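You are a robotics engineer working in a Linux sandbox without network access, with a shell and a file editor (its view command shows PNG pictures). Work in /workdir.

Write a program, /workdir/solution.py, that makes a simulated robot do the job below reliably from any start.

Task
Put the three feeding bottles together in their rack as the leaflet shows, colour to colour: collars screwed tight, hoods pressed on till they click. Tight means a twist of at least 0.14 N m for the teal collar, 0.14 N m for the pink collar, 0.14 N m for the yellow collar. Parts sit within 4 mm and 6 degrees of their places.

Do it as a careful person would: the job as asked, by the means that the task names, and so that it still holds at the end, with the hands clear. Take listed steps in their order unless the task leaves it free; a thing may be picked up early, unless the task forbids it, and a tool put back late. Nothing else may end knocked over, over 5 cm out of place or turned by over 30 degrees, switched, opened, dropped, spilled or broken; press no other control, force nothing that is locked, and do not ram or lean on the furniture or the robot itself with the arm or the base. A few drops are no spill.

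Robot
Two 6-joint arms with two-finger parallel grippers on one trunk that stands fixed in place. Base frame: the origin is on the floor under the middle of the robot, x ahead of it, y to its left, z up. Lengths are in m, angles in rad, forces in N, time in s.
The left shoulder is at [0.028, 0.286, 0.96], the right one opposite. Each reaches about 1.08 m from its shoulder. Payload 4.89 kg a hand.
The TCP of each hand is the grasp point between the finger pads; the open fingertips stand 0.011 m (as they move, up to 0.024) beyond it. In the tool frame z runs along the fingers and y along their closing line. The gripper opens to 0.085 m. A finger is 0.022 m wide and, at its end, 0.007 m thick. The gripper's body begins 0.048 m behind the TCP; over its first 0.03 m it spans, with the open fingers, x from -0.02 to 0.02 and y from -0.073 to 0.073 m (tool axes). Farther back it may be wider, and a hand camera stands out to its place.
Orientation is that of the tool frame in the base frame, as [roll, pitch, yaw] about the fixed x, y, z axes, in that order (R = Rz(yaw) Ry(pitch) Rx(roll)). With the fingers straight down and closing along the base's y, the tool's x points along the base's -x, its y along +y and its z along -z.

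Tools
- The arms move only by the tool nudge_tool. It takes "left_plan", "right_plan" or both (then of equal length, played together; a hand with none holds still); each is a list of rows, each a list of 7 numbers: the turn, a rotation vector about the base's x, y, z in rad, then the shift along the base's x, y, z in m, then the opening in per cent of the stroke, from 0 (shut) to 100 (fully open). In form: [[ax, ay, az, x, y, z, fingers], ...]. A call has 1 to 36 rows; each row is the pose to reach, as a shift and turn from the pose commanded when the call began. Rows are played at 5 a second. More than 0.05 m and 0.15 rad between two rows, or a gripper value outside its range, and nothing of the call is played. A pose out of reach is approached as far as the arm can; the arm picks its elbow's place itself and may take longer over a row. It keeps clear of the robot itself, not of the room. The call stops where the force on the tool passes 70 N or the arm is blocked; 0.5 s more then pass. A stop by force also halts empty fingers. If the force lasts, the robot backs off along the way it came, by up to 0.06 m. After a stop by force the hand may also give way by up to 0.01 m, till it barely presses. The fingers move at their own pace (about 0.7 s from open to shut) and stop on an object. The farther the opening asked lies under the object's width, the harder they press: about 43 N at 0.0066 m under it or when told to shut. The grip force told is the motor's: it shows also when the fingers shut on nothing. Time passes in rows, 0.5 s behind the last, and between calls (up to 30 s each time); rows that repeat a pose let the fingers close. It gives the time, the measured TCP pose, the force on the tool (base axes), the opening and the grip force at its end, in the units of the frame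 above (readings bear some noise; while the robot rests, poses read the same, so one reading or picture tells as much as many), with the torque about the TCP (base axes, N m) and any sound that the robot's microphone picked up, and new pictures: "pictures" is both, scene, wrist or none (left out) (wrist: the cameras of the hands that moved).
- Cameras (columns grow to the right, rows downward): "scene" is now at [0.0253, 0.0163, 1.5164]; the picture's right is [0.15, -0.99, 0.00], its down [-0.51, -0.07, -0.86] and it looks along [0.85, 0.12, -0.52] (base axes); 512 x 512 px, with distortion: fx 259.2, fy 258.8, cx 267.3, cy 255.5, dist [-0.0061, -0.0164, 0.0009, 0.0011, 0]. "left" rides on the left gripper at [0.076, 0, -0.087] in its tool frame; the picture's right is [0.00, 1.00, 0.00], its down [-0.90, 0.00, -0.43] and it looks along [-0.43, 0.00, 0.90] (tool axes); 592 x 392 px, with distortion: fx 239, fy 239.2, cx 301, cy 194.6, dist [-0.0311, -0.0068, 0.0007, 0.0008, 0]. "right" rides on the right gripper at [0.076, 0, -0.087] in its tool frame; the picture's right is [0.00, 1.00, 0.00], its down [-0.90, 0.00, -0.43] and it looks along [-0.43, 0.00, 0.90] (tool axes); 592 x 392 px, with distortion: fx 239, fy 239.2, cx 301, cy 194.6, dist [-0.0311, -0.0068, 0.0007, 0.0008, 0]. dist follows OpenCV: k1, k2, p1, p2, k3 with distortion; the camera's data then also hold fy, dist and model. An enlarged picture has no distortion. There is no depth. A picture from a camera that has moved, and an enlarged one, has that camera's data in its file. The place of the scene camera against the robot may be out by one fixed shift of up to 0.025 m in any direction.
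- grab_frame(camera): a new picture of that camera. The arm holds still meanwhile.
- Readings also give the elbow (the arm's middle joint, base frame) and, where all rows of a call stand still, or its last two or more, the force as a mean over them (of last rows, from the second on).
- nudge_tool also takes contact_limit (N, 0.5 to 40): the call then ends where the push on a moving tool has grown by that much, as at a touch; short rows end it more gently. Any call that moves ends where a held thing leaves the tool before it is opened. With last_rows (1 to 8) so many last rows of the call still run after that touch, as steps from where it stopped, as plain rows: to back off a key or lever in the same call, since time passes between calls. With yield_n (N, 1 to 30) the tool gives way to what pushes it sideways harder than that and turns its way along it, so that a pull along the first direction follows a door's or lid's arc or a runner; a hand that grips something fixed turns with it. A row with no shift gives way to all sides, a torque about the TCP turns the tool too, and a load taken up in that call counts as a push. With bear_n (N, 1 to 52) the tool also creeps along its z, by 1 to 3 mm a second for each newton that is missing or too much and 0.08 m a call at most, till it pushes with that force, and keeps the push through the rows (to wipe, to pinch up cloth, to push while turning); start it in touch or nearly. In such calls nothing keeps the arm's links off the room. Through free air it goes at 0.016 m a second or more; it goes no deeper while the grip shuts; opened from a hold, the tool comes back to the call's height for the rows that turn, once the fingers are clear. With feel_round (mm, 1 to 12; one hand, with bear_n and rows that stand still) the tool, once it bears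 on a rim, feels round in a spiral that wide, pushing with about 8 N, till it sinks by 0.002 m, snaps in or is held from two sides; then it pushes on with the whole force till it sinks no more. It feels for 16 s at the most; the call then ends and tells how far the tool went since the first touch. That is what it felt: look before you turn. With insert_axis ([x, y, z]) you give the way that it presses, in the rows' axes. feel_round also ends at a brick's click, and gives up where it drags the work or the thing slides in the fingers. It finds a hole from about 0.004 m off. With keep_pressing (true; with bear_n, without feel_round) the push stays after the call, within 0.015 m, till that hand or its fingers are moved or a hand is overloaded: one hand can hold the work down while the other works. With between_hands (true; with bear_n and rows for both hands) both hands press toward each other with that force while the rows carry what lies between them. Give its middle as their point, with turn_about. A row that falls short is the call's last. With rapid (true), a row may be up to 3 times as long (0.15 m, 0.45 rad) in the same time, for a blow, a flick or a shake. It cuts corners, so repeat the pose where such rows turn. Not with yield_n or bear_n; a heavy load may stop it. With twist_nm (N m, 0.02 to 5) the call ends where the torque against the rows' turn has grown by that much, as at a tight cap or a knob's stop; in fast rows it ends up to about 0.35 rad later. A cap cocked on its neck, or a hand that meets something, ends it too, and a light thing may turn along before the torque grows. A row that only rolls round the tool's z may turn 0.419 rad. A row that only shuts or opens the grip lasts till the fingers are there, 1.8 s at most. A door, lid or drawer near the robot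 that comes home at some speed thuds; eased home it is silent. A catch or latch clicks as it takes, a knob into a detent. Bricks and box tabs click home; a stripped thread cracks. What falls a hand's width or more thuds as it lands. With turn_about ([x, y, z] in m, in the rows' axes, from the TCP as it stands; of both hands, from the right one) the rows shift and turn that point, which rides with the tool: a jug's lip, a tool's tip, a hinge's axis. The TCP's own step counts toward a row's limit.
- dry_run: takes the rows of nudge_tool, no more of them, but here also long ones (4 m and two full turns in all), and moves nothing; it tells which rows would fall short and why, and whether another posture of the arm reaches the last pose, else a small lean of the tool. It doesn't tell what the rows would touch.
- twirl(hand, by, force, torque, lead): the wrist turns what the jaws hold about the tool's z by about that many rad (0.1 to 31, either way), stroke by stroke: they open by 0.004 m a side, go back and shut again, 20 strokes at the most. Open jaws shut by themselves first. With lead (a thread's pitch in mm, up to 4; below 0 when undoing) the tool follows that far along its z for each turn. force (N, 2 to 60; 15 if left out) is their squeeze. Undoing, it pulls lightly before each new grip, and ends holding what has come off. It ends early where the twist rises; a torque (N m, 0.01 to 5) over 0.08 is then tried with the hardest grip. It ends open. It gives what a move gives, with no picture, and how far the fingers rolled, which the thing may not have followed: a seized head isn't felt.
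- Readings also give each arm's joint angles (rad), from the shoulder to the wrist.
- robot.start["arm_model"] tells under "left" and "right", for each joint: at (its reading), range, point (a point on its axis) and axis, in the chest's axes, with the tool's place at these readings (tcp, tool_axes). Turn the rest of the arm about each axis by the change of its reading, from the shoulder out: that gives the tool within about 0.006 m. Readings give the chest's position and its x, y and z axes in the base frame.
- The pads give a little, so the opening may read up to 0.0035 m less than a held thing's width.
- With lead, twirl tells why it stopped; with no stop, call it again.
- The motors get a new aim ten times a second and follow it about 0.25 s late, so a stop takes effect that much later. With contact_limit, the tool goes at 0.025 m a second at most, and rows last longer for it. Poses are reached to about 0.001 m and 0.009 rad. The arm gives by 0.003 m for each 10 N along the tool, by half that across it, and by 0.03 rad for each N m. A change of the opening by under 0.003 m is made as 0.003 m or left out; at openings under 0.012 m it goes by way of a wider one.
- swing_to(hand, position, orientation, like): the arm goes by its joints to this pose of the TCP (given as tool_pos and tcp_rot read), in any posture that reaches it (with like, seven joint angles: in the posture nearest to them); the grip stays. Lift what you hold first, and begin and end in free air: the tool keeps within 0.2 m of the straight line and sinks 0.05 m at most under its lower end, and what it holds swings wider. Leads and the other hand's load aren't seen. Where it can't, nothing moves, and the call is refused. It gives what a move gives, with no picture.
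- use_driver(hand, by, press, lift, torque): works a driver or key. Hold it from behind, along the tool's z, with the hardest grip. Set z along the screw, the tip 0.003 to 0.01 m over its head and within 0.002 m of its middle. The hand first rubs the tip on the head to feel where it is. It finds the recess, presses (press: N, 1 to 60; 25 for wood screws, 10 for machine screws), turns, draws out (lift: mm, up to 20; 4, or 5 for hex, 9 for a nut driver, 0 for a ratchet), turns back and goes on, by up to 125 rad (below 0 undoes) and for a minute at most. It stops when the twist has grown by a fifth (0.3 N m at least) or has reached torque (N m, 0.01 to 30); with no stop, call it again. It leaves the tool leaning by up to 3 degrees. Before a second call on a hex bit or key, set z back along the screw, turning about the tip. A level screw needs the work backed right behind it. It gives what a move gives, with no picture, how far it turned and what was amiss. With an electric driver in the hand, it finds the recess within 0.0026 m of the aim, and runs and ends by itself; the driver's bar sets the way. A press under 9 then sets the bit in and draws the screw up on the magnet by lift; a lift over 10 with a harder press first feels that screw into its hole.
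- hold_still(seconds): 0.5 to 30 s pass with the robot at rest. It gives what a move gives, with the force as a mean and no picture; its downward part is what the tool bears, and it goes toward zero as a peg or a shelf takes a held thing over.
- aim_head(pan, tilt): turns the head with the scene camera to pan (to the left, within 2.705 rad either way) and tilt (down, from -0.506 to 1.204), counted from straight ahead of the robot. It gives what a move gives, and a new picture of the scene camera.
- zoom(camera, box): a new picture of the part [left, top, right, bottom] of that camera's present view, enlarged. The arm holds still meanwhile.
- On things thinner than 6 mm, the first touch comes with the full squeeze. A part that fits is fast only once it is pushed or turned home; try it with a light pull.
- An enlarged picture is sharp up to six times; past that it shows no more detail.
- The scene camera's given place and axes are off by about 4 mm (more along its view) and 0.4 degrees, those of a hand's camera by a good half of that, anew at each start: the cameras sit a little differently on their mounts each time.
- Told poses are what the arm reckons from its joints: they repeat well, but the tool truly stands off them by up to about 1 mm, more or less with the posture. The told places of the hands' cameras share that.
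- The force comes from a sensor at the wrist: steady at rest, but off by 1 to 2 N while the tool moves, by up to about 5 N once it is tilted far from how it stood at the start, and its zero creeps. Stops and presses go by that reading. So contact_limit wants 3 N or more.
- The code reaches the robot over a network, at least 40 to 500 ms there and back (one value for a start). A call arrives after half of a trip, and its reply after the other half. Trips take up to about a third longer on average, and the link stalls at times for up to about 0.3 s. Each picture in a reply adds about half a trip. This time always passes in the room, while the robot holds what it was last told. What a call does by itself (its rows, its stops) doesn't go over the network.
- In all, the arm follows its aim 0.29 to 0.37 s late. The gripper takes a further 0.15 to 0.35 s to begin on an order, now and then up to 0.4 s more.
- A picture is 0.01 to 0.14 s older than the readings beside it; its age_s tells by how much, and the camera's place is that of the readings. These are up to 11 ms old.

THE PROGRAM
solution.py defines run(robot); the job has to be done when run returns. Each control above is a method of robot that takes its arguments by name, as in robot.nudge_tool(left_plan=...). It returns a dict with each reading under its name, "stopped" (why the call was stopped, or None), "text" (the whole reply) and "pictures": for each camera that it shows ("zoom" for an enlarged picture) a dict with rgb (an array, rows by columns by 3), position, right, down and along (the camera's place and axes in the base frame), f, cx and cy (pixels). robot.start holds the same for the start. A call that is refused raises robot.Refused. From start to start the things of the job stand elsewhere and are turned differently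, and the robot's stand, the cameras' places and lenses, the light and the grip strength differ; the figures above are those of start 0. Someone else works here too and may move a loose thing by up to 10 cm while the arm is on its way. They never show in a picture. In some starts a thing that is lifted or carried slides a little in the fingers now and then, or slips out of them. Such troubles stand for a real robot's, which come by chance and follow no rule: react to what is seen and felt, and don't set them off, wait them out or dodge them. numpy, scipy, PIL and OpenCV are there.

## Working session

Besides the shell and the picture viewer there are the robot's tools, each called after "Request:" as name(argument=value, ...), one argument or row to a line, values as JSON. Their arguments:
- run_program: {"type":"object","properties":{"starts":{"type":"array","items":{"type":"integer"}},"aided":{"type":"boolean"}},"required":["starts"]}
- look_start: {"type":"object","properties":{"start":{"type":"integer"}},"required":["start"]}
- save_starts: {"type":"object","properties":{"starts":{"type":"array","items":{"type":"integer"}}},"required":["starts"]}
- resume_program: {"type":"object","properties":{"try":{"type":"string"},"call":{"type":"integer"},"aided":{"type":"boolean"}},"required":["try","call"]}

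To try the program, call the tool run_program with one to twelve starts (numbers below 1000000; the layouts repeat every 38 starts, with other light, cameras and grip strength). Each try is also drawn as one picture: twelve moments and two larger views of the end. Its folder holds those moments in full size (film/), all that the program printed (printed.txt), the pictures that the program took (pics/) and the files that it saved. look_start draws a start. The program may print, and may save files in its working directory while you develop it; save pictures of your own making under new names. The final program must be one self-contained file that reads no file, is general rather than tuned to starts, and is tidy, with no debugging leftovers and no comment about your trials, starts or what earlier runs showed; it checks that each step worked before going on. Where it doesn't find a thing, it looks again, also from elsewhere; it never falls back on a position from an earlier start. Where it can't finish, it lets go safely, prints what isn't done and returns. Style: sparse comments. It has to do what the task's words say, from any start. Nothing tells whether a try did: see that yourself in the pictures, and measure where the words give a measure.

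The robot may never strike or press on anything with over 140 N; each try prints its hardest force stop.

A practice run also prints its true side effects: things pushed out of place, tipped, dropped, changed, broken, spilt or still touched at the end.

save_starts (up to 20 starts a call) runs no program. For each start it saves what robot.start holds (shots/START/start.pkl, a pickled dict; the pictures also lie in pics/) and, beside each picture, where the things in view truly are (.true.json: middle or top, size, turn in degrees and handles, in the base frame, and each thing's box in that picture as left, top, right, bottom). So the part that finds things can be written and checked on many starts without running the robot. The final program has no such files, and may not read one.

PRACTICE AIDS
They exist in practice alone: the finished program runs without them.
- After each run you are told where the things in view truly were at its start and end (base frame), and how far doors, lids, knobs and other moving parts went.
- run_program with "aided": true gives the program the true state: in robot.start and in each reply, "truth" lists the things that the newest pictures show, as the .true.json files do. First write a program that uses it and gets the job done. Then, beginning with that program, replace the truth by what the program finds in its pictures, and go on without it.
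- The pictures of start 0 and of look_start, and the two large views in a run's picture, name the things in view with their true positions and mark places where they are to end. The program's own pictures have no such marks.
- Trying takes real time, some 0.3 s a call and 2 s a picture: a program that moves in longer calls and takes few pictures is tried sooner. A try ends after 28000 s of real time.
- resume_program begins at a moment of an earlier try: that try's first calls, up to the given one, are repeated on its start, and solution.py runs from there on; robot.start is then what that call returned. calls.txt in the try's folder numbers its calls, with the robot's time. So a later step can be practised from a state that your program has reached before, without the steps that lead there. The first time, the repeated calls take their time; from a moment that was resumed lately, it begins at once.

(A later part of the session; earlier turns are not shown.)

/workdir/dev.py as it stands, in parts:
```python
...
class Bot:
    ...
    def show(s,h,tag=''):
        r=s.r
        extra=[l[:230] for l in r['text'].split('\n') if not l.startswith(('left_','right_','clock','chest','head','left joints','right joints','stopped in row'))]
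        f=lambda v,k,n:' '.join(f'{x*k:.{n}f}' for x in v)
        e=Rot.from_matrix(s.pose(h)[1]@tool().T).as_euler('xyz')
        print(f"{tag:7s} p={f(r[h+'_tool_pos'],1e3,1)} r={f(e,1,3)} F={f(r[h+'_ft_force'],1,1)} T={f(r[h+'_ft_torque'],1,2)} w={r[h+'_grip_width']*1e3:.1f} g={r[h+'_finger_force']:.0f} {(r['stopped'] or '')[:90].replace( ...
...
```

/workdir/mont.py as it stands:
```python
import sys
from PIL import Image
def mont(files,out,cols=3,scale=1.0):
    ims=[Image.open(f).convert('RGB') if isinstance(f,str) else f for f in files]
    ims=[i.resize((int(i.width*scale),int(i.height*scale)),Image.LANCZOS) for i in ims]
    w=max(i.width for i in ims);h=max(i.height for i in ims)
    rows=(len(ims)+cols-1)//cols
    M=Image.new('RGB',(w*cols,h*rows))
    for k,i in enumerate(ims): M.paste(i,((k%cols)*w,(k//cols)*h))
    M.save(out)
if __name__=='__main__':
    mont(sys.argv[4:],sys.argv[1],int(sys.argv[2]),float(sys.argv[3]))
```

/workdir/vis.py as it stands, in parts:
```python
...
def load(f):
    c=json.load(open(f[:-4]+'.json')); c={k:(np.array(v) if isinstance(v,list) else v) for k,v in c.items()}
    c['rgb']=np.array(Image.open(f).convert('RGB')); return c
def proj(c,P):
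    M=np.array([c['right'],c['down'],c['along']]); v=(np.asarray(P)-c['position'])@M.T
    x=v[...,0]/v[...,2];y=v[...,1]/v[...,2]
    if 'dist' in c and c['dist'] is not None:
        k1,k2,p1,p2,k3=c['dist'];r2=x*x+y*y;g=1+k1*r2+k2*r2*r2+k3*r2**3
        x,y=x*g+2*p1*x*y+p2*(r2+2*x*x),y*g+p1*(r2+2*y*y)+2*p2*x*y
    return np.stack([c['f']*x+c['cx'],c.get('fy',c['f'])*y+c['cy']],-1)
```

View /workdir/v/a.png

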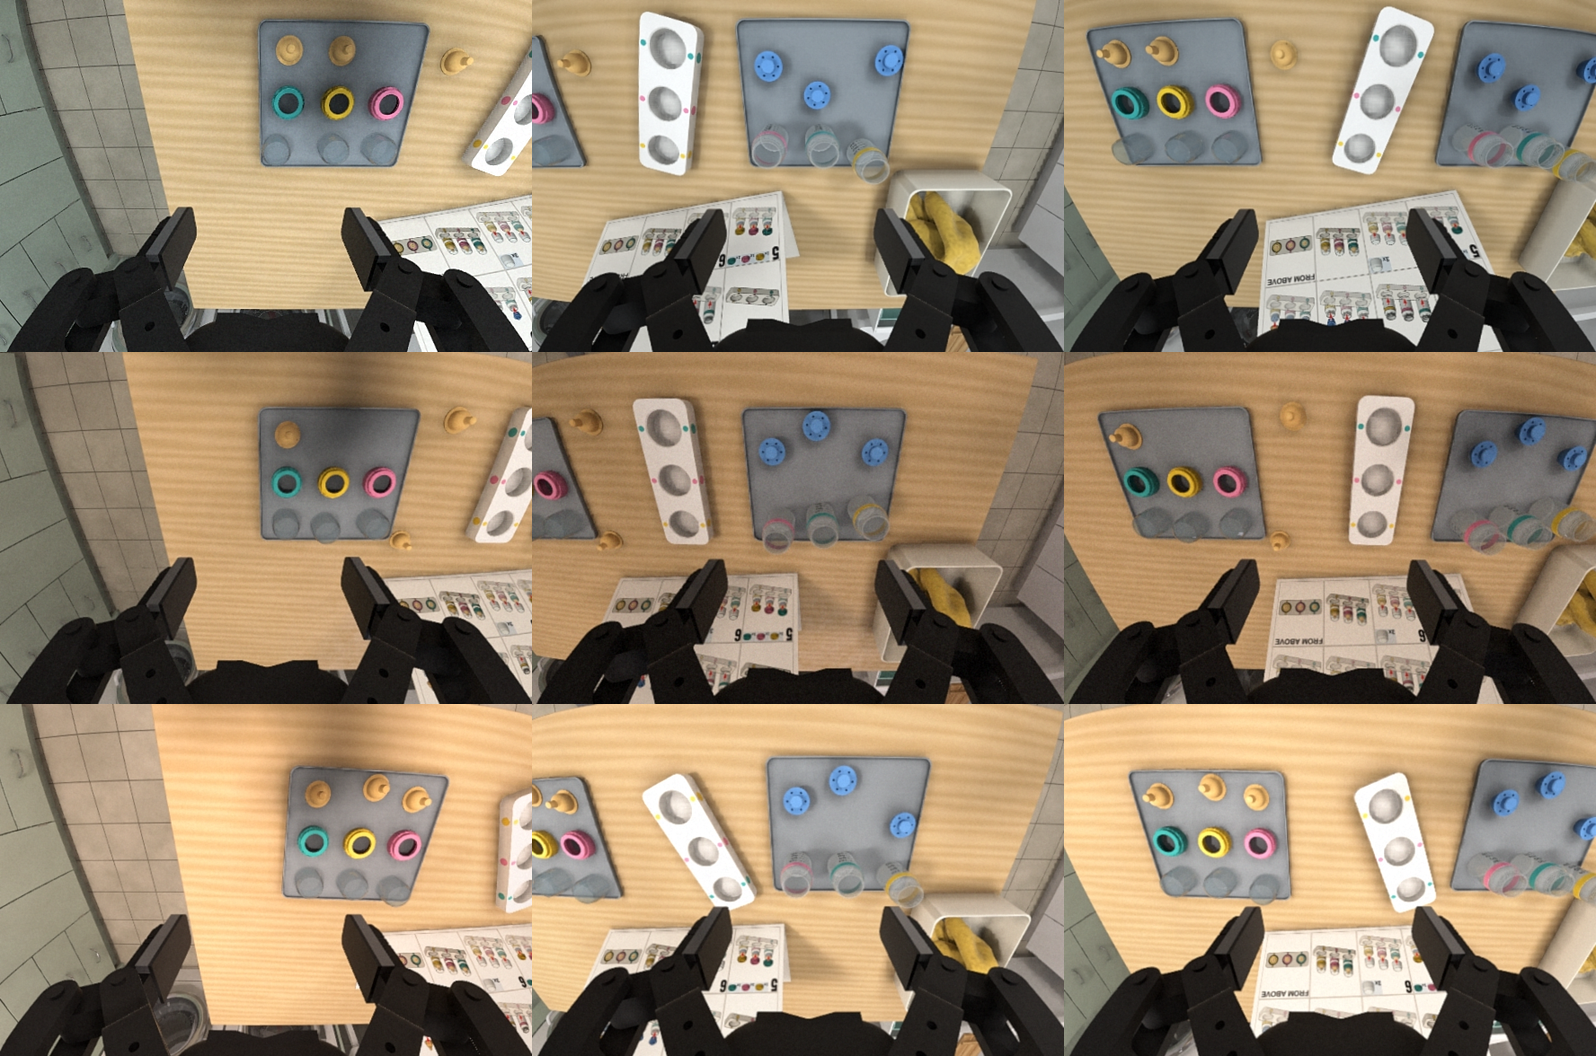

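```bash
mkdir -p /workdir/src; cd /workdir
cat > src/a_head.py <<'E'
"""Assemble three feeding bottles in their rack.

The left hand does the assembly, the right one hands over what lies out of its reach.
Parts are found with the hand cameras, by fitting their outlines to the picture's edges.
"""
import itertools
import math
from dataclasses import dataclass

import cv2
import numpy as np
from scipy import ndimage, optimize
from scipy.spatial.transform import Rotation

UP = np.array([0.0, 0.0, 1.0])
TABLE = 0.740
TRAY_FLOOR = 0.004
TRAY_RIM = 0.011


class Trouble(Exception):
    """A step did not work out."""


def vec(*values):
    return np.array(values, float)


def unit(v):
    return v / np.maximum(np.linalg.norm(v, axis=-1, keepdims=True), 1e-12)


def turned(rotvec):
    return Rotation.from_rotvec(rotvec).as_matrix()


def rotvec_of(matrix):
    return Rotation.from_matrix(matrix).as_rotvec()


def heading(angle):
    return vec(math.cos(angle), math.sin(angle), 0)


def apart(a, b):
    return float(np.linalg.norm(np.asarray(a)[:2] - np.asarray(b)[:2]))


def lean(axes):
    return math.acos(np.clip(axes[2, 2], -1, 1))


E
cat > src/b_shapes.py <<'E'
# ---------------------------------------------------------------- shapes

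def ring(radius, z, step=0.002, centre=(0, 0)):
    """Points and tangents of a level circle."""
    a = np.linspace(0, 2 * np.pi, max(10, int(2 * np.pi * radius / step)), endpoint=False)
    points = np.c_[centre[0] + radius * np.cos(a), centre[1] + radius * np.sin(a), 0 * a + z]
    return points, np.c_[-np.sin(a), np.cos(a), 0 * a]


class Shape:
    """A turned part. Profile, creases and skin are (radius, height) pairs in mm."""

    def __init__(self, profile, creases, skin, clear=False):
        self.profile = np.array(profile) / 1000
        self.creases = np.array(creases) / 1000
        self.skin = np.array(skin) / 1000
        self.clear = clear
        self.radius, self.height = self.profile.max(0)
        self.levels = np.arange(0.0001, self.height, 0.0005)
        self.radii = self.radius_at(self.levels)

    def radius_at(self, z):
        return np.interp(z, self.profile[:, 1], self.profile[:, 0])

    def sight(self, points, eye):
        """Which points are in plain view, and which lie on the silhouette."""
        rise = self.levels - points[:, 2:]
        along = rise / (eye[2] - points[:, 2:])
        ray = points[:, None, :2] + along[..., None] * (eye[:2] - points[:, None, :2])
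        free = np.linalg.norm(ray, axis=-1) > self.radii - 0.00015
        return (free | (rise < 0.0003)).all(1), free.all(1)

    def contour(self, eye, step=0.002):
        """Points and tangents of the edges that an eye sees, all in the part's frame."""
        rim = [ring(r, z, step) for r, z in self.profile if not (self.creases == (r, z)).all(1).any()]
        reach, bearing = math.hypot(eye[0], eye[1]), math.atan2(eye[1], eye[0])
        spacing = step * np.linalg.norm(eye) / max(reach, 1e-3)
        for (r0, z0), (r1, z1) in zip(self.profile, self.profile[1:]):
            if z1 - z0 < 0.002:
                continue
            cosine = (r0 + (r1 - r0) / (z1 - z0) * (eye[2] - z0)) / max(reach, 1e-6)
            count = int((z1 - z0) / spacing)
            if abs(cosine) < 1 and count:
                share = (np.arange(count) + 0.5) / count
                r, z = r0 + share * (r1 - r0), z0 + share * (z1 - z0)
                for a in (bearing + math.acos(cosine), bearing - math.acos(cosine)):
                    rim.append((np.c_[r * math.cos(a), r * math.sin(a), z],
                                np.tile(heading(a + np.pi / 2), (count, 1))))
        rim = [np.vstack(x) for x in zip(*rim)]
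        creases = [np.vstack(x) for x in zip(*(ring(r, z, step) for r, z in self.creases))]
        outer = self.sight(rim[0], eye)[1]
        seen = self.sight(creases[0], eye)[0] | self.clear
        return tuple(np.vstack([a[outer], b[seen]]) for a, b in zip(rim, creases))

    def surface(self, eye):
        """Points in view that bear the part's colour."""
        points = np.vstack([ring(r, z, 0.004)[0] for r, z in self.skin])
        if self.clear:
            return points[unit(points[:, :2]) @ unit(eye[:2]) > 0.4]
        return points[self.sight(points, eye)[0]]


SHAPES = {
    "bottle": Shape([(27, 0), (27, 57), (27.4, 57), (27.4, 70), (27, 70), (27, 74), (22, 80), (22, 95)],
                    [(27.4, 70), (21.8, 95), (19.6, 95)], [(27.5, 61), (27.5, 66)], clear=True),
    "vent": Shape([(15, 0), (19, 20), (21.7, 20), (21.7, 23), (10.5, 23), (10.5, 31.5), (9, 33)],
                  [(21.7, 23), (9, 33)], [(19, 23), (6, 33)]),
    "teat": Shape([(21.7, 0), (21.7, 2.5), (16.3, 2.5), (16.3, 12), (15, 17), (12, 22), (7, 26), (5.5, 28),
                   (6.5, 36), (5.8, 40)], [(21.7, 2.5), (5.8, 40)], [(19, 2.5), (12.2, 22), (3, 40)]),
    "collar": Shape([(27.3, 0), (27.3, 15), (26.5, 16), (24.8, 16), (24.8, 21), (23.8, 22)],
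                    [(17.1, 22), (24.8, 21)], [(20.5, 22)]),
    "hood": Shape([(27.5, 0), (27.5, 28), (23.4, 42.6), (21.8, 46)], [(27.5, 0), (23.4, 42.6)], [(12, 46)],
                  clear=True),
}

RACK_HALF = vec(0.128, 0.043)
RACK_TOP = 0.028
RACK_PITCH = 0.085
HOLE_RADIUS = 0.0286
DOT_SIDE, DOT_RADIUS = 0.037, 0.0043


E
cat > src/c_view.py <<'E'
# ---------------------------------------------------------------- pictures

class View:
    """A picture with its camera; mount is the correction of the camera's told pose."""

    def __init__(self, picture, mount=np.zeros(6)):
        self.rgb = np.asarray(picture["rgb"])
        self.size = vec(self.rgb.shape[1], self.rgb.shape[0])
        self.focal = vec(picture["f"], picture.get("fy", picture["f"]))
        self.centre = vec(picture["cx"], picture["cy"])
        self.dist = np.array(picture.get("dist", np.zeros(5)), float)
        self.told = np.array(picture["position"], float), np.array([picture[k] for k in ("right", "down", "along")])
        self.remount(mount)
        self.hidden = np.zeros(self.rgb.shape[:2], np.uint8)
        self.log = np.log(self.rgb.astype(np.float32) + 25)
        smooth = cv2.GaussianBlur(self.log, (0, 0), 1.0)
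        self.slope = [cv2.Sobel(smooth, cv2.CV_32F, *d, ksize=1) / 2 for d in ((1, 0), (0, 1))]
        self.noise = max(0.002, float(np.percentile(np.linalg.norm(self.slope[0], axis=2), 35)))
        self.maps = None

    def remount(self, mount):
        at, axes = self.told
        self.at, self.axes = at + mount[:3] @ axes, turned(mount[3:]) @ axes

    def project(self, points):
        v = (points - self.at) @ self.axes.T
        x, y = (np.clip(v[..., i] / np.maximum(v[..., 2], 1e-3), -2, 2) for i in (0, 1))
        k1, k2, p1, p2, _ = self.dist
        r2 = x * x + y * y
        gain = 1 + k1 * r2 + k2 * np.minimum(r2, 3) ** 2
        return np.stack([x * gain + 2 * p1 * x * y + p2 * (r2 + 2 * x * x),
                         y * gain + p1 * (r2 + 2 * y * y) + 2 * p2 * x * y], -1) * self.focal + self.centre

    def scale(self, point):
        """Pixels to the metre at a point."""
        return self.focal[0] / max((point - self.at) @ self.axes[2], 1e-3)

    def normals(self, points, tangents):
        d = unit(self.project(points + 1e-4 * tangents) - self.project(points))
        return np.stack([d[..., 1], -d[..., 0]], -1)

    def shows(self, pixels):
        inside = ((pixels > 1) & (pixels < self.size - 2)).all(-1)
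        u, v = np.moveaxis(np.clip(np.rint(pixels), 0, self.size - 1).astype(int), -1, 0)
        return inside & (self.hidden[v, u] == 0)

    def hide(self, points, margin=0.001):
        """Mark the hull of these points as something in the way."""
        hull = cv2.convexHull(np.rint(self.project(points)).astype(np.int32))
        cv2.fillConvexPoly(self.hidden, hull, 1)
        cv2.polylines(self.hidden, [hull], True, 1, int(np.clip(2 * margin * self.scale(points.mean(0)), 1, 60)))
        self.maps = None

    @staticmethod
    def sample(image, pixels):
        grid = np.asarray(pixels, np.float32).reshape(-1, pixels.shape[-2], 2)
        values = cv2.remap(image, grid, None, cv2.INTER_LINEAR, borderMode=cv2.BORDER_REPLICATE)
        return values.reshape(pixels.shape[:-1] + image.shape[2:])

    def edgeness(self, across, along):
        return across ** 2 / (across ** 2 + 3 * along ** 2 + (3 * self.noise) ** 2)

    def edge_maps(self):
        """How much each pixel looks like an edge, for eight directions."""
        if self.maps is None:
            slopes = [np.linalg.norm(self.slope[0] * math.cos(a) + self.slope[1] * math.sin(a), axis=2)
                      for a in np.arange(8) * np.pi / 8]
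            self.maps = np.array([self.edgeness(slopes[i], slopes[i - 4]) for i in range(8)])
            self.maps[:, self.hidden > 0] = 0.3
            self.maps[:, [0, -1]] = self.maps[:, :, [0, -1]] = 0.3
        return self.maps

    def support(self, pixels, normals):
        """Mean edgeness of each of many placings of one outline."""
        turn = np.rint(np.arctan2(normals[..., 1], normals[..., 0]) * 8 / np.pi).astype(int) % 8
        u, v = np.moveaxis(np.clip(np.rint(pixels), 0, self.size - 1).astype(int), -1, 0)
        return self.edge_maps()[turn, v, u].mean(-1)

    def edges_near(self, pixels, normals, span):
        """The best edge across each outline point: its offset in pixels and its edgeness."""
        offsets = np.arange(-span, span + 0.25, 0.5)
        line = pixels[:, None] + offsets[:, None] * normals[:, None]
        gx, gy = (self.sample(s, line) for s in self.slope)
        nx, ny = normals[:, None, :1], normals[:, None, 1:]
        across, along = np.linalg.norm(gx * nx + gy * ny, axis=-1), np.linalg.norm(gx * ny - gy * nx, axis=-1)
        quality = self.edgeness(across, along)
        peak = (across >= np.roll(across, 1, 1)) & (across >= np.roll(across, -1, 1))
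        peak[:, [0, -1]] = False
        merit = peak * quality * across ** 0.25 * np.exp(-(offsets / span) ** 2)
        best, rows = np.clip(merit.argmax(1), 1, len(offsets) - 2), np.arange(len(pixels))
        a, b, c = (across[rows, best + k] for k in (-1, 0, 1))
        shift = np.clip((a - c) / np.minimum(a - 2 * b + c, -1e-9) / 4, -0.25, 0.25)
        return offsets[best] + shift, (quality * peak)[rows, best] * self.shows(pixels)

    def chroma(self, points):
        """Log red and log blue against green, where these points show."""
        log = self.sample(self.log, self.project(points))
        return np.stack([log[..., 0] - log[..., 1], log[..., 2] - log[..., 1]], -1)


@dataclass
class Fit:
    foot: np.ndarray
    axes: np.ndarray
    score: float
    shown: float
    points: np.ndarray
    pixels: np.ndarray
    normals: np.ndarray
    weights: np.ndarray


def fit_outline(view, shape, foot, axes, slack, span=0.0015):
    """Pull an outline onto the edges. Slack: how far each shift and turn may go (0 holds it)."""
    slack, change = np.asarray(slack, float), np.zeros(6)
    scale, pivot = view.scale(foot), shape.height / 2

    def pose(d):
        new = turned(d[3:]) @ axes
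        return foot + d[:3] + pivot * (axes[:, 2] - new[:, 2]), new

    def placed(points, d):
        at, new = pose(d)
        return at + points @ new.T

    for width in (span, span, span * 0.7, span * 0.5, span * 0.4):
        at, new = pose(change)
        points, tangents = shape.contour((view.at - at) @ new, 0.0015)
        pixels = view.project(placed(points, change))
        normals = view.normals(placed(points, change), tangents @ new.T)
        reach = max(2.0, round(width * scale))
        offset, quality = view.edges_near(pixels, normals, reach)
        motion = np.stack([((view.project(placed(points, change + d)) - pixels) * normals).sum(1)
                           for d in np.diag(slack) * 0.01], 1) / 0.01
        sigma, step = max(0.6, reach / 4), np.zeros(6)
        for _ in range(5):
            weights = quality / (1 + ((offset - motion @ step) / sigma) ** 2) ** 2
            weighted = motion.T * weights / (8 * sigma ** 2)
            step = np.linalg.solve(weighted @ motion + np.eye(6), weighted @ offset - change / np.maximum(slack, 1e-9))
        change = change + step * slack
    shown = view.shows(pixels)
    close = np.abs(offset - motion @ step) < max(1.0, 0.0005 * scale)
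    score = (quality * close).sum() / max(shown.sum(), 20)
    return Fit(*pose(change), float(score), float(shown.mean()), points, pixels + offset[:, None] * normals,
               normals, weights)


def best_shifts(view, shape, foot, axes, shifts, step=0.003):
    """Edge support of an outline at each of many small shifts."""
    points, tangents = shape.contour((view.at - foot) @ axes, step)
    points = foot + points @ axes.T
    middle = points.mean(0)
    moves = view.project(middle + shifts) - view.project(middle)
    return view.support(view.project(points) + moves[:, None], view.normals(points, tangents @ axes.T))


def grid(reach, step):
    line = np.arange(-reach, reach + step / 2, step)
    return np.array([(x, y, 0) for x in line for y in line])


def fit_standing(view, shape, foot, reach, rise=0.002, tip=0.0):
    """Fit an upright part that stands within reach of foot."""
    shifts = grid(reach, max(0.0006, 1.2 / view.scale(foot)))
    foot = foot + shifts[best_shifts(view, shape, foot, np.eye(3), shifts).argmax()]
    return fit_outline(view, shape, foot, np.eye(3), (0.003, 0.003, rise, tip, tip, 0))


def solve_mount(sightings, mount):
    """The camera correction that makes several fits of one upright part agree; also the part's foot."""
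    def misses(x):
        out = [x[:6] / vec(0.003, 0.003, 0.003, 0.004, 0.004, 0.004), [(x[8] - sightings[0][1].foot[2]) / 0.01]]
        for view, fit in sightings:
            view.remount(x[:6])
            miss = ((view.project(x[6:] + fit.points) - fit.pixels) * fit.normals).sum(1) / view.scale(fit.foot)
            out.append(miss * np.sqrt(fit.weights / fit.weights.sum()) / 0.0001)
        return np.concatenate(out)

    start = np.r_[mount, np.mean([fit.foot for _, fit in sightings], 0)]
    x = optimize.least_squares(misses, start, x_scale=0.001).x
    return x[:6], x[6:]


E
cat > build.sh <<'E'
#!/bin/bash
cd /workdir; cat src/*.py > ${1:-solution.py}
E
chmod +x build.sh; ./build.sh sol.py
cat > tl.py <<'E'
import pickle,glob,numpy as np,cv2
from sol import *
from mont import mont
from PIL import Image
def kind(t):
    n=t['name']
    return 'bottle' if 'feeding' in n else [k for k in('rack','vent','teat','collar','hood','') if k in n][0]
def foot(t): return np.r_[t['centre'][:2],t['foot_top_z'][0]]
def draw(v,fit,shape=None,col=(255,0,0)):
    im=v.rgb.copy()
    for p in v.project(fit.foot+fit.points@fit.axes.T): cv2.circle(im,tuple(np.rint(p*8).astype(int)),8,col,-1,cv2.LINE_AA,3)
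    cv2.putText(im,'%.2f'%fit.score,(5,25),0,.8,(255,0,0),2)
    return Image.fromarray(im)
DS={}
for f in sorted(glob.glob('runs/014_*/data.pkl')): DS[int(f.split('start')[1].split('/')[0])]=pickle.load(open(f,'rb'))
def calib(D,h,verbose=False):
    m=np.zeros(6)
    for it in range(2):
        S=[]
        for p in D['pics']:
            if p['tag']=='cal' and p['hand']==h:
                v=View(p['pic'],m);t=p['thing'];S.append((v,fit_standing(v,SHAPES[kind(t)],foot(t),.007)))
        if verbose and it==1: print('   ',[(np.round((f.foot-foot(t))*1e3,1).tolist(),round(f.score,2)) for v,f in S])
        m,F=solve_mount(S,m)
    if verbose: print(h,np.round(m*1e3,1),np.round((F-foot(t))*1e3,1))
    return m
E
cat > /tmp/t1.py <<'E'
import sys; sys.path.insert(0,'/workdir')
from tl import *
import time
M={};ims=[]
for s,D in DS.items():
    t0=time.time()
    for h in('left','right'): M[s,h]=calib(D,h,True)
    for p in D['pics']:
        if p['tag'] in('close','far') and kind(p['thing'])!='rack':
            t=p['thing'];v=View(p['pic'],M[s,p['hand']]);f=fit_standing(v,SHAPES[kind(t)],foot(t),.008)
            if s==66: ims.append(draw(v,f))
            if s in(66,75): print(s,p['tag'],kind(t),np.round((f.foot-foot(t))*1e3,1),round(f.score,2),'noise %.4f'%v.noise)
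pickle.dump(M,open('data/mounts.pkl','wb'))
mont(ims[:16],'v/a.png',4,.68)
E
python3 /tmp/t1.py
```

```text
    [([0.5, 0.6, 0.1], 0.6), ([0.2, 0.4, -0.3], 0.57), ([1.0, 3.0, -0.1], 0.57), ([1.3, 1.3, -0.9], 0.65)]
left [ 0.1  0.8 -1.3 -2.9  4.2 -8.7] [ 0.9  1.3 -0.1]
    [([0.1, 1.6, 1.2], 0.78), ([0.1, 1.5, 1.2], 0.74), ([0.0, 1.5, 1.3], 0.74), ([-0.1, 1.5, 1.5], 0.71)]
right [ 2.7 -0.9  0.6  0.8  2.1  4.7] [0.1 1.5 1.2]
    [([-1.6, 1.8, -2.0], 0.97), ([-1.6, 1.7, -1.8], 0.91), ([-1.6, 1.7, -2.0], 0.94), ([-1.7, 1.7, -1.5], 0.94)]
left [ 1.4 -0.6 -0.7  0.1 -2.8 -2.7] [-1.6  1.7 -1.9]
    [([-1.0, 1.2, 1.3], 0.77), ([-1.2, 1.1, 0.9], 0.74), ([-1.2, 1.3, 0.7], 0.72), ([-1.2, 1.3, 0.9], 0.7)]
right [ 1.  -0.1 -1.1 -0.   0.1 -0.9] [-1.1  1.3  0.8]
    [([-2.3, 0.0, -2.5], 0.96), ([-2.1, -0.1, -2.5], 0.91), ([-2.1, 0.1, -2.2], 0.9), ([-2.4, -0.0, -1.8], 0.91)]
left [ 0.7 -1.6  2.7  1.2 -1.9 -1. ] [-2.1 -0.  -2.1]
    [([-0.8, -0.0, 1.1], 0.8), ([-0.8, 0.2, 0.9], 0.76), ([-0.7, -0.1, 0.6], 0.75), ([-0.7, 0.1, 0.8], 0.7)]
right [ 0.8  0.9 -3.2 -0.6 -0.1 -1.5] [-0.8  0.1  1. ]
    [([-1.3, 0.6, -1.4], 0.94), ([-1.1, 0.7, -1.2], 0.87), ([-1.1, 0.3, -1.3], 0.87), ([-0.9, 0.6, -1.9], 0.88)]
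left [ 1.3  0.2 -1.3  0.6  1.8  3.6] [-1.2  0.5 -1.3]
    [([-0.9, 0.7, 1.0], 0.77), ([-1.1, 0.7, 0.8], 0.7), ([-1.0, 0.7, 0.6], 0.74), ([-1.0, 0.7, 1.0], 0.72)]
right [ 1.1  1.4 -2.3 -0.4 -0.5 -1.1] [-1.   0.7  0.8]
66 far hood [-0.6  1.5 -1. ] 0.49 noise 0.0041
66 far hood [-3.1  0.1  0.5] 0.45 noise 0.0037
66 far hood [-0.3  1.1 -0.9] 0.53 noise 0.0036
66 far teat [-0.5  2.  -1. ] 0.77 noise 0.0034
66 far teat [-1.5  1.5 -1. ] 0.78 noise 0.0036
66 far collar [-1.   0.8  1. ] 0.76 noise 0.0049
66 close hood [-4.3 -0.7 -0.6] 0.49 noise 0.0043
66 close hood [-4.7 -0.8 -0.4] 0.51 noise 0.0040
66 far bottle [-0.7  0.7 -1.2] 0.75 noise 0.0057
66 far bottle [-1.2  0.3 -0.5] 0.72 noise 0.0055
66 far vent [-1.5  1.2 -1.6] 0.78 noise 0.0054
66 close bottle [-1.6  0.6 -0.5] 0.75 noise 0.0060
66 far teat [-2.1 -0.2 -2.5] 0.9 noise 0.0050
66 close teat [-1.3  0.5 -1. ] 0.77 noise 0.0044
    [([1.2, -1.0, -0.7], 0.97), ([1.3, -1.1, -0.8], 0.91), ([1.3, -0.9, -0.4], 0.89), ([1.5, -1.1, -1.4], 0.91)]
left [ 0.5 -2.   2.3  0.8 -2.3 -1.5] [ 1.3 -1.  -0.7]
    [([0.1, -0.9, 1.9], 0.78), ([1.0, -1.4, 1.4], 0.73), ([0.6, 0.3, 1.8], 0.79), ([-0.2, -1.0, 1.5], 0.81)]
right [ 0.3 -0.8  2.8  1.6 -2.5 -3. ] [ 1.  -0.6  1.3]
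    [([0.5, 0.2, -1.8], 0.97), ([0.4, 0.2, -1.9], 0.9), ([0.4, 0.3, -2.0], 0.89), ([0.6, 0.3, -2.5], 0.91)]
left [-1.7  3.5 -0.1  0.9  2.3  1.4] [ 0.4  0.3 -2.3]
    [([-0.4, -0.7, 2.5], 0.78), ([0.1, -1.2, 2.5], 0.75), ([-0.1, 0.5, 2.7], 0.75), ([-0.6, -0.8, 2.2], 0.8)]
right [ 2.5 -0.4  2.   1.   0.  -1.5] [ 0.2 -0.4  2.4]
75 far hood [ 2.8  0.2 -0.1] 0.45 noise 0.0025
75 far hood [ 2.5 -0.5 -0.7] 0.54 noise 0.0025
75 far hood [ 2.3 -0.7 -1.1] 0.54 noise 0.0029
75 far teat [ 2.3  0.3 -0.7] 0.83 noise 0.0030
75 far teat [ 1.3  1.  -1.6] 0.85 noise 0.0035
75 far collar [ 1.  -1.2  2.5] 0.82 noise 0.0038
75 close hood [-1.5 -0.2 -0.7] 0.53 noise 0.0029
75 close hood [-1.1 -1.  -0.7] 0.52 noise 0.0029
75 far bottle [ 0.4  1.2 -1.9] 0.83 noise 0.0033
75 far bottle [-0.1  0.8 -0.8] 0.76 noise 0.0033
75 far vent [-0.8  1.5 -1.6] 0.81 noise 0.0028
75 close bottle [ 0.8 -0.3 -1.3] 0.79 noise 0.0032
75 far teat [ 1.2 -1.2 -2.3] 0.79 noise 0.0033
75 close teat [ 1.5 -0.7 -1.4] 0.84 noise 0.0033
```

View /workdir/v/a.png

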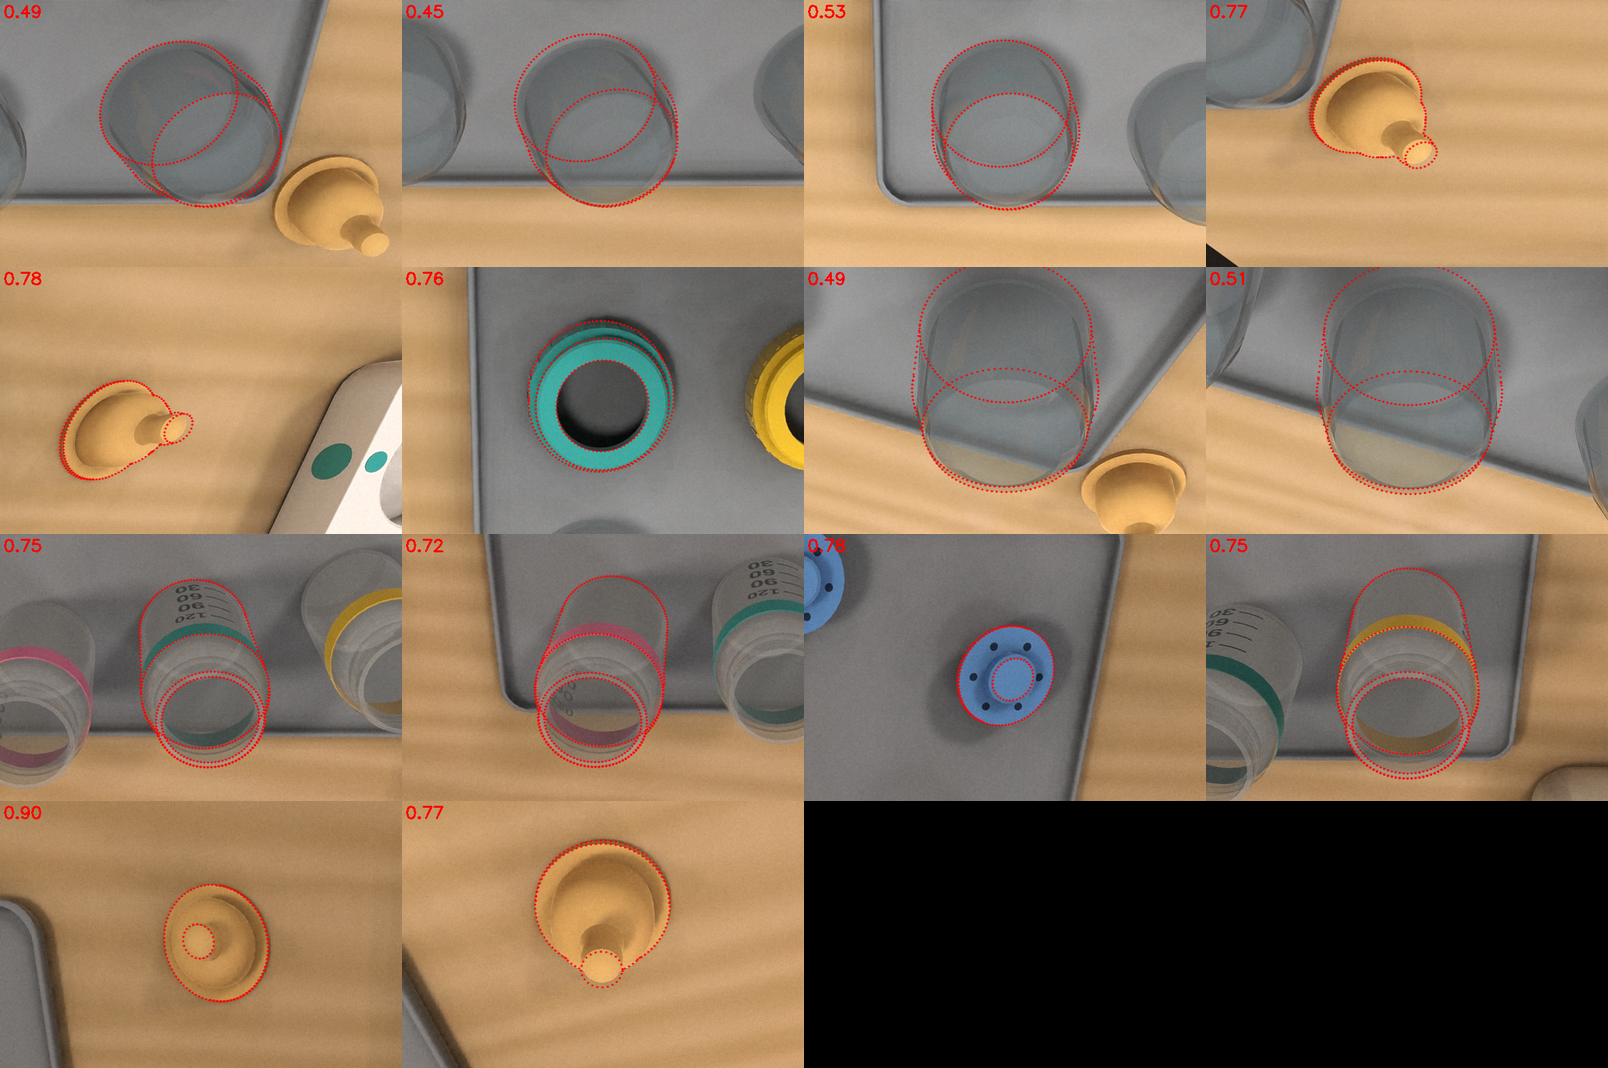

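```bash
cd /workdir && ls -la . src && cat build.sh
```

```text
.:
total 88
drwxr-xr-x 10 agent agent  4096 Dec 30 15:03 .
drwxr-xr-x 22 root  root   4096 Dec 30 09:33 ..
drwxr-xr-x  2 agent agent  4096 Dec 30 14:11 __pycache__
-rwxr-xr-x  1 agent agent    58 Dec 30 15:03 build.sh
drwxr-xr-x  2 agent agent  4096 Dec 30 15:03 data
-rw-r--r--  1 agent agent  3625 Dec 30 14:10 dev.py
-rw-r--r--  1 agent agent  1367 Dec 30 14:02 kin.py
-rw-r--r--  1 agent agent   553 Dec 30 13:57 mont.py
drwxr-xr-x  2 agent agent  4096 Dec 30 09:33 pics
drwxr-xr-x 21 agent agent  4096 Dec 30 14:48 runs
drwxr-xr-x 40 agent agent  4096 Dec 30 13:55 shots
-rw-r--r--  1 agent agent 14032 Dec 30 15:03 sol.py
-rw-r--r--  1 agent agent  1901 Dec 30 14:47 solution.py
drwxr-xr-x  2 agent agent  4096 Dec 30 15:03 src
drwxr-xr-x  3 agent agent  4096 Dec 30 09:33 start0
-rw-r--r--  1 agent agent  1205 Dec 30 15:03 tl.py
drwxr-xr-x  2 agent agent  4096 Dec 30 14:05 v
-rw-r--r--  1 agent agent   709 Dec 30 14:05 vis.py

src:
total 32
drwxr-xr-x  2 agent agent 4096 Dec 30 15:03 .
drwxr-xr-x 10 agent agent 4096 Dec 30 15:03 ..
-rw-r--r--  1 agent agent 1080 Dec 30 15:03 a_head.py
-rw-r--r--  1 agent agent 4100 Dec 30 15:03 b_shapes.py
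-rw-r--r--  1 agent agent 8852 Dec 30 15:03 c_view.py
#!/bin/bash
cd /workdir; cat src/*.py > ${1:-solution.py}
```

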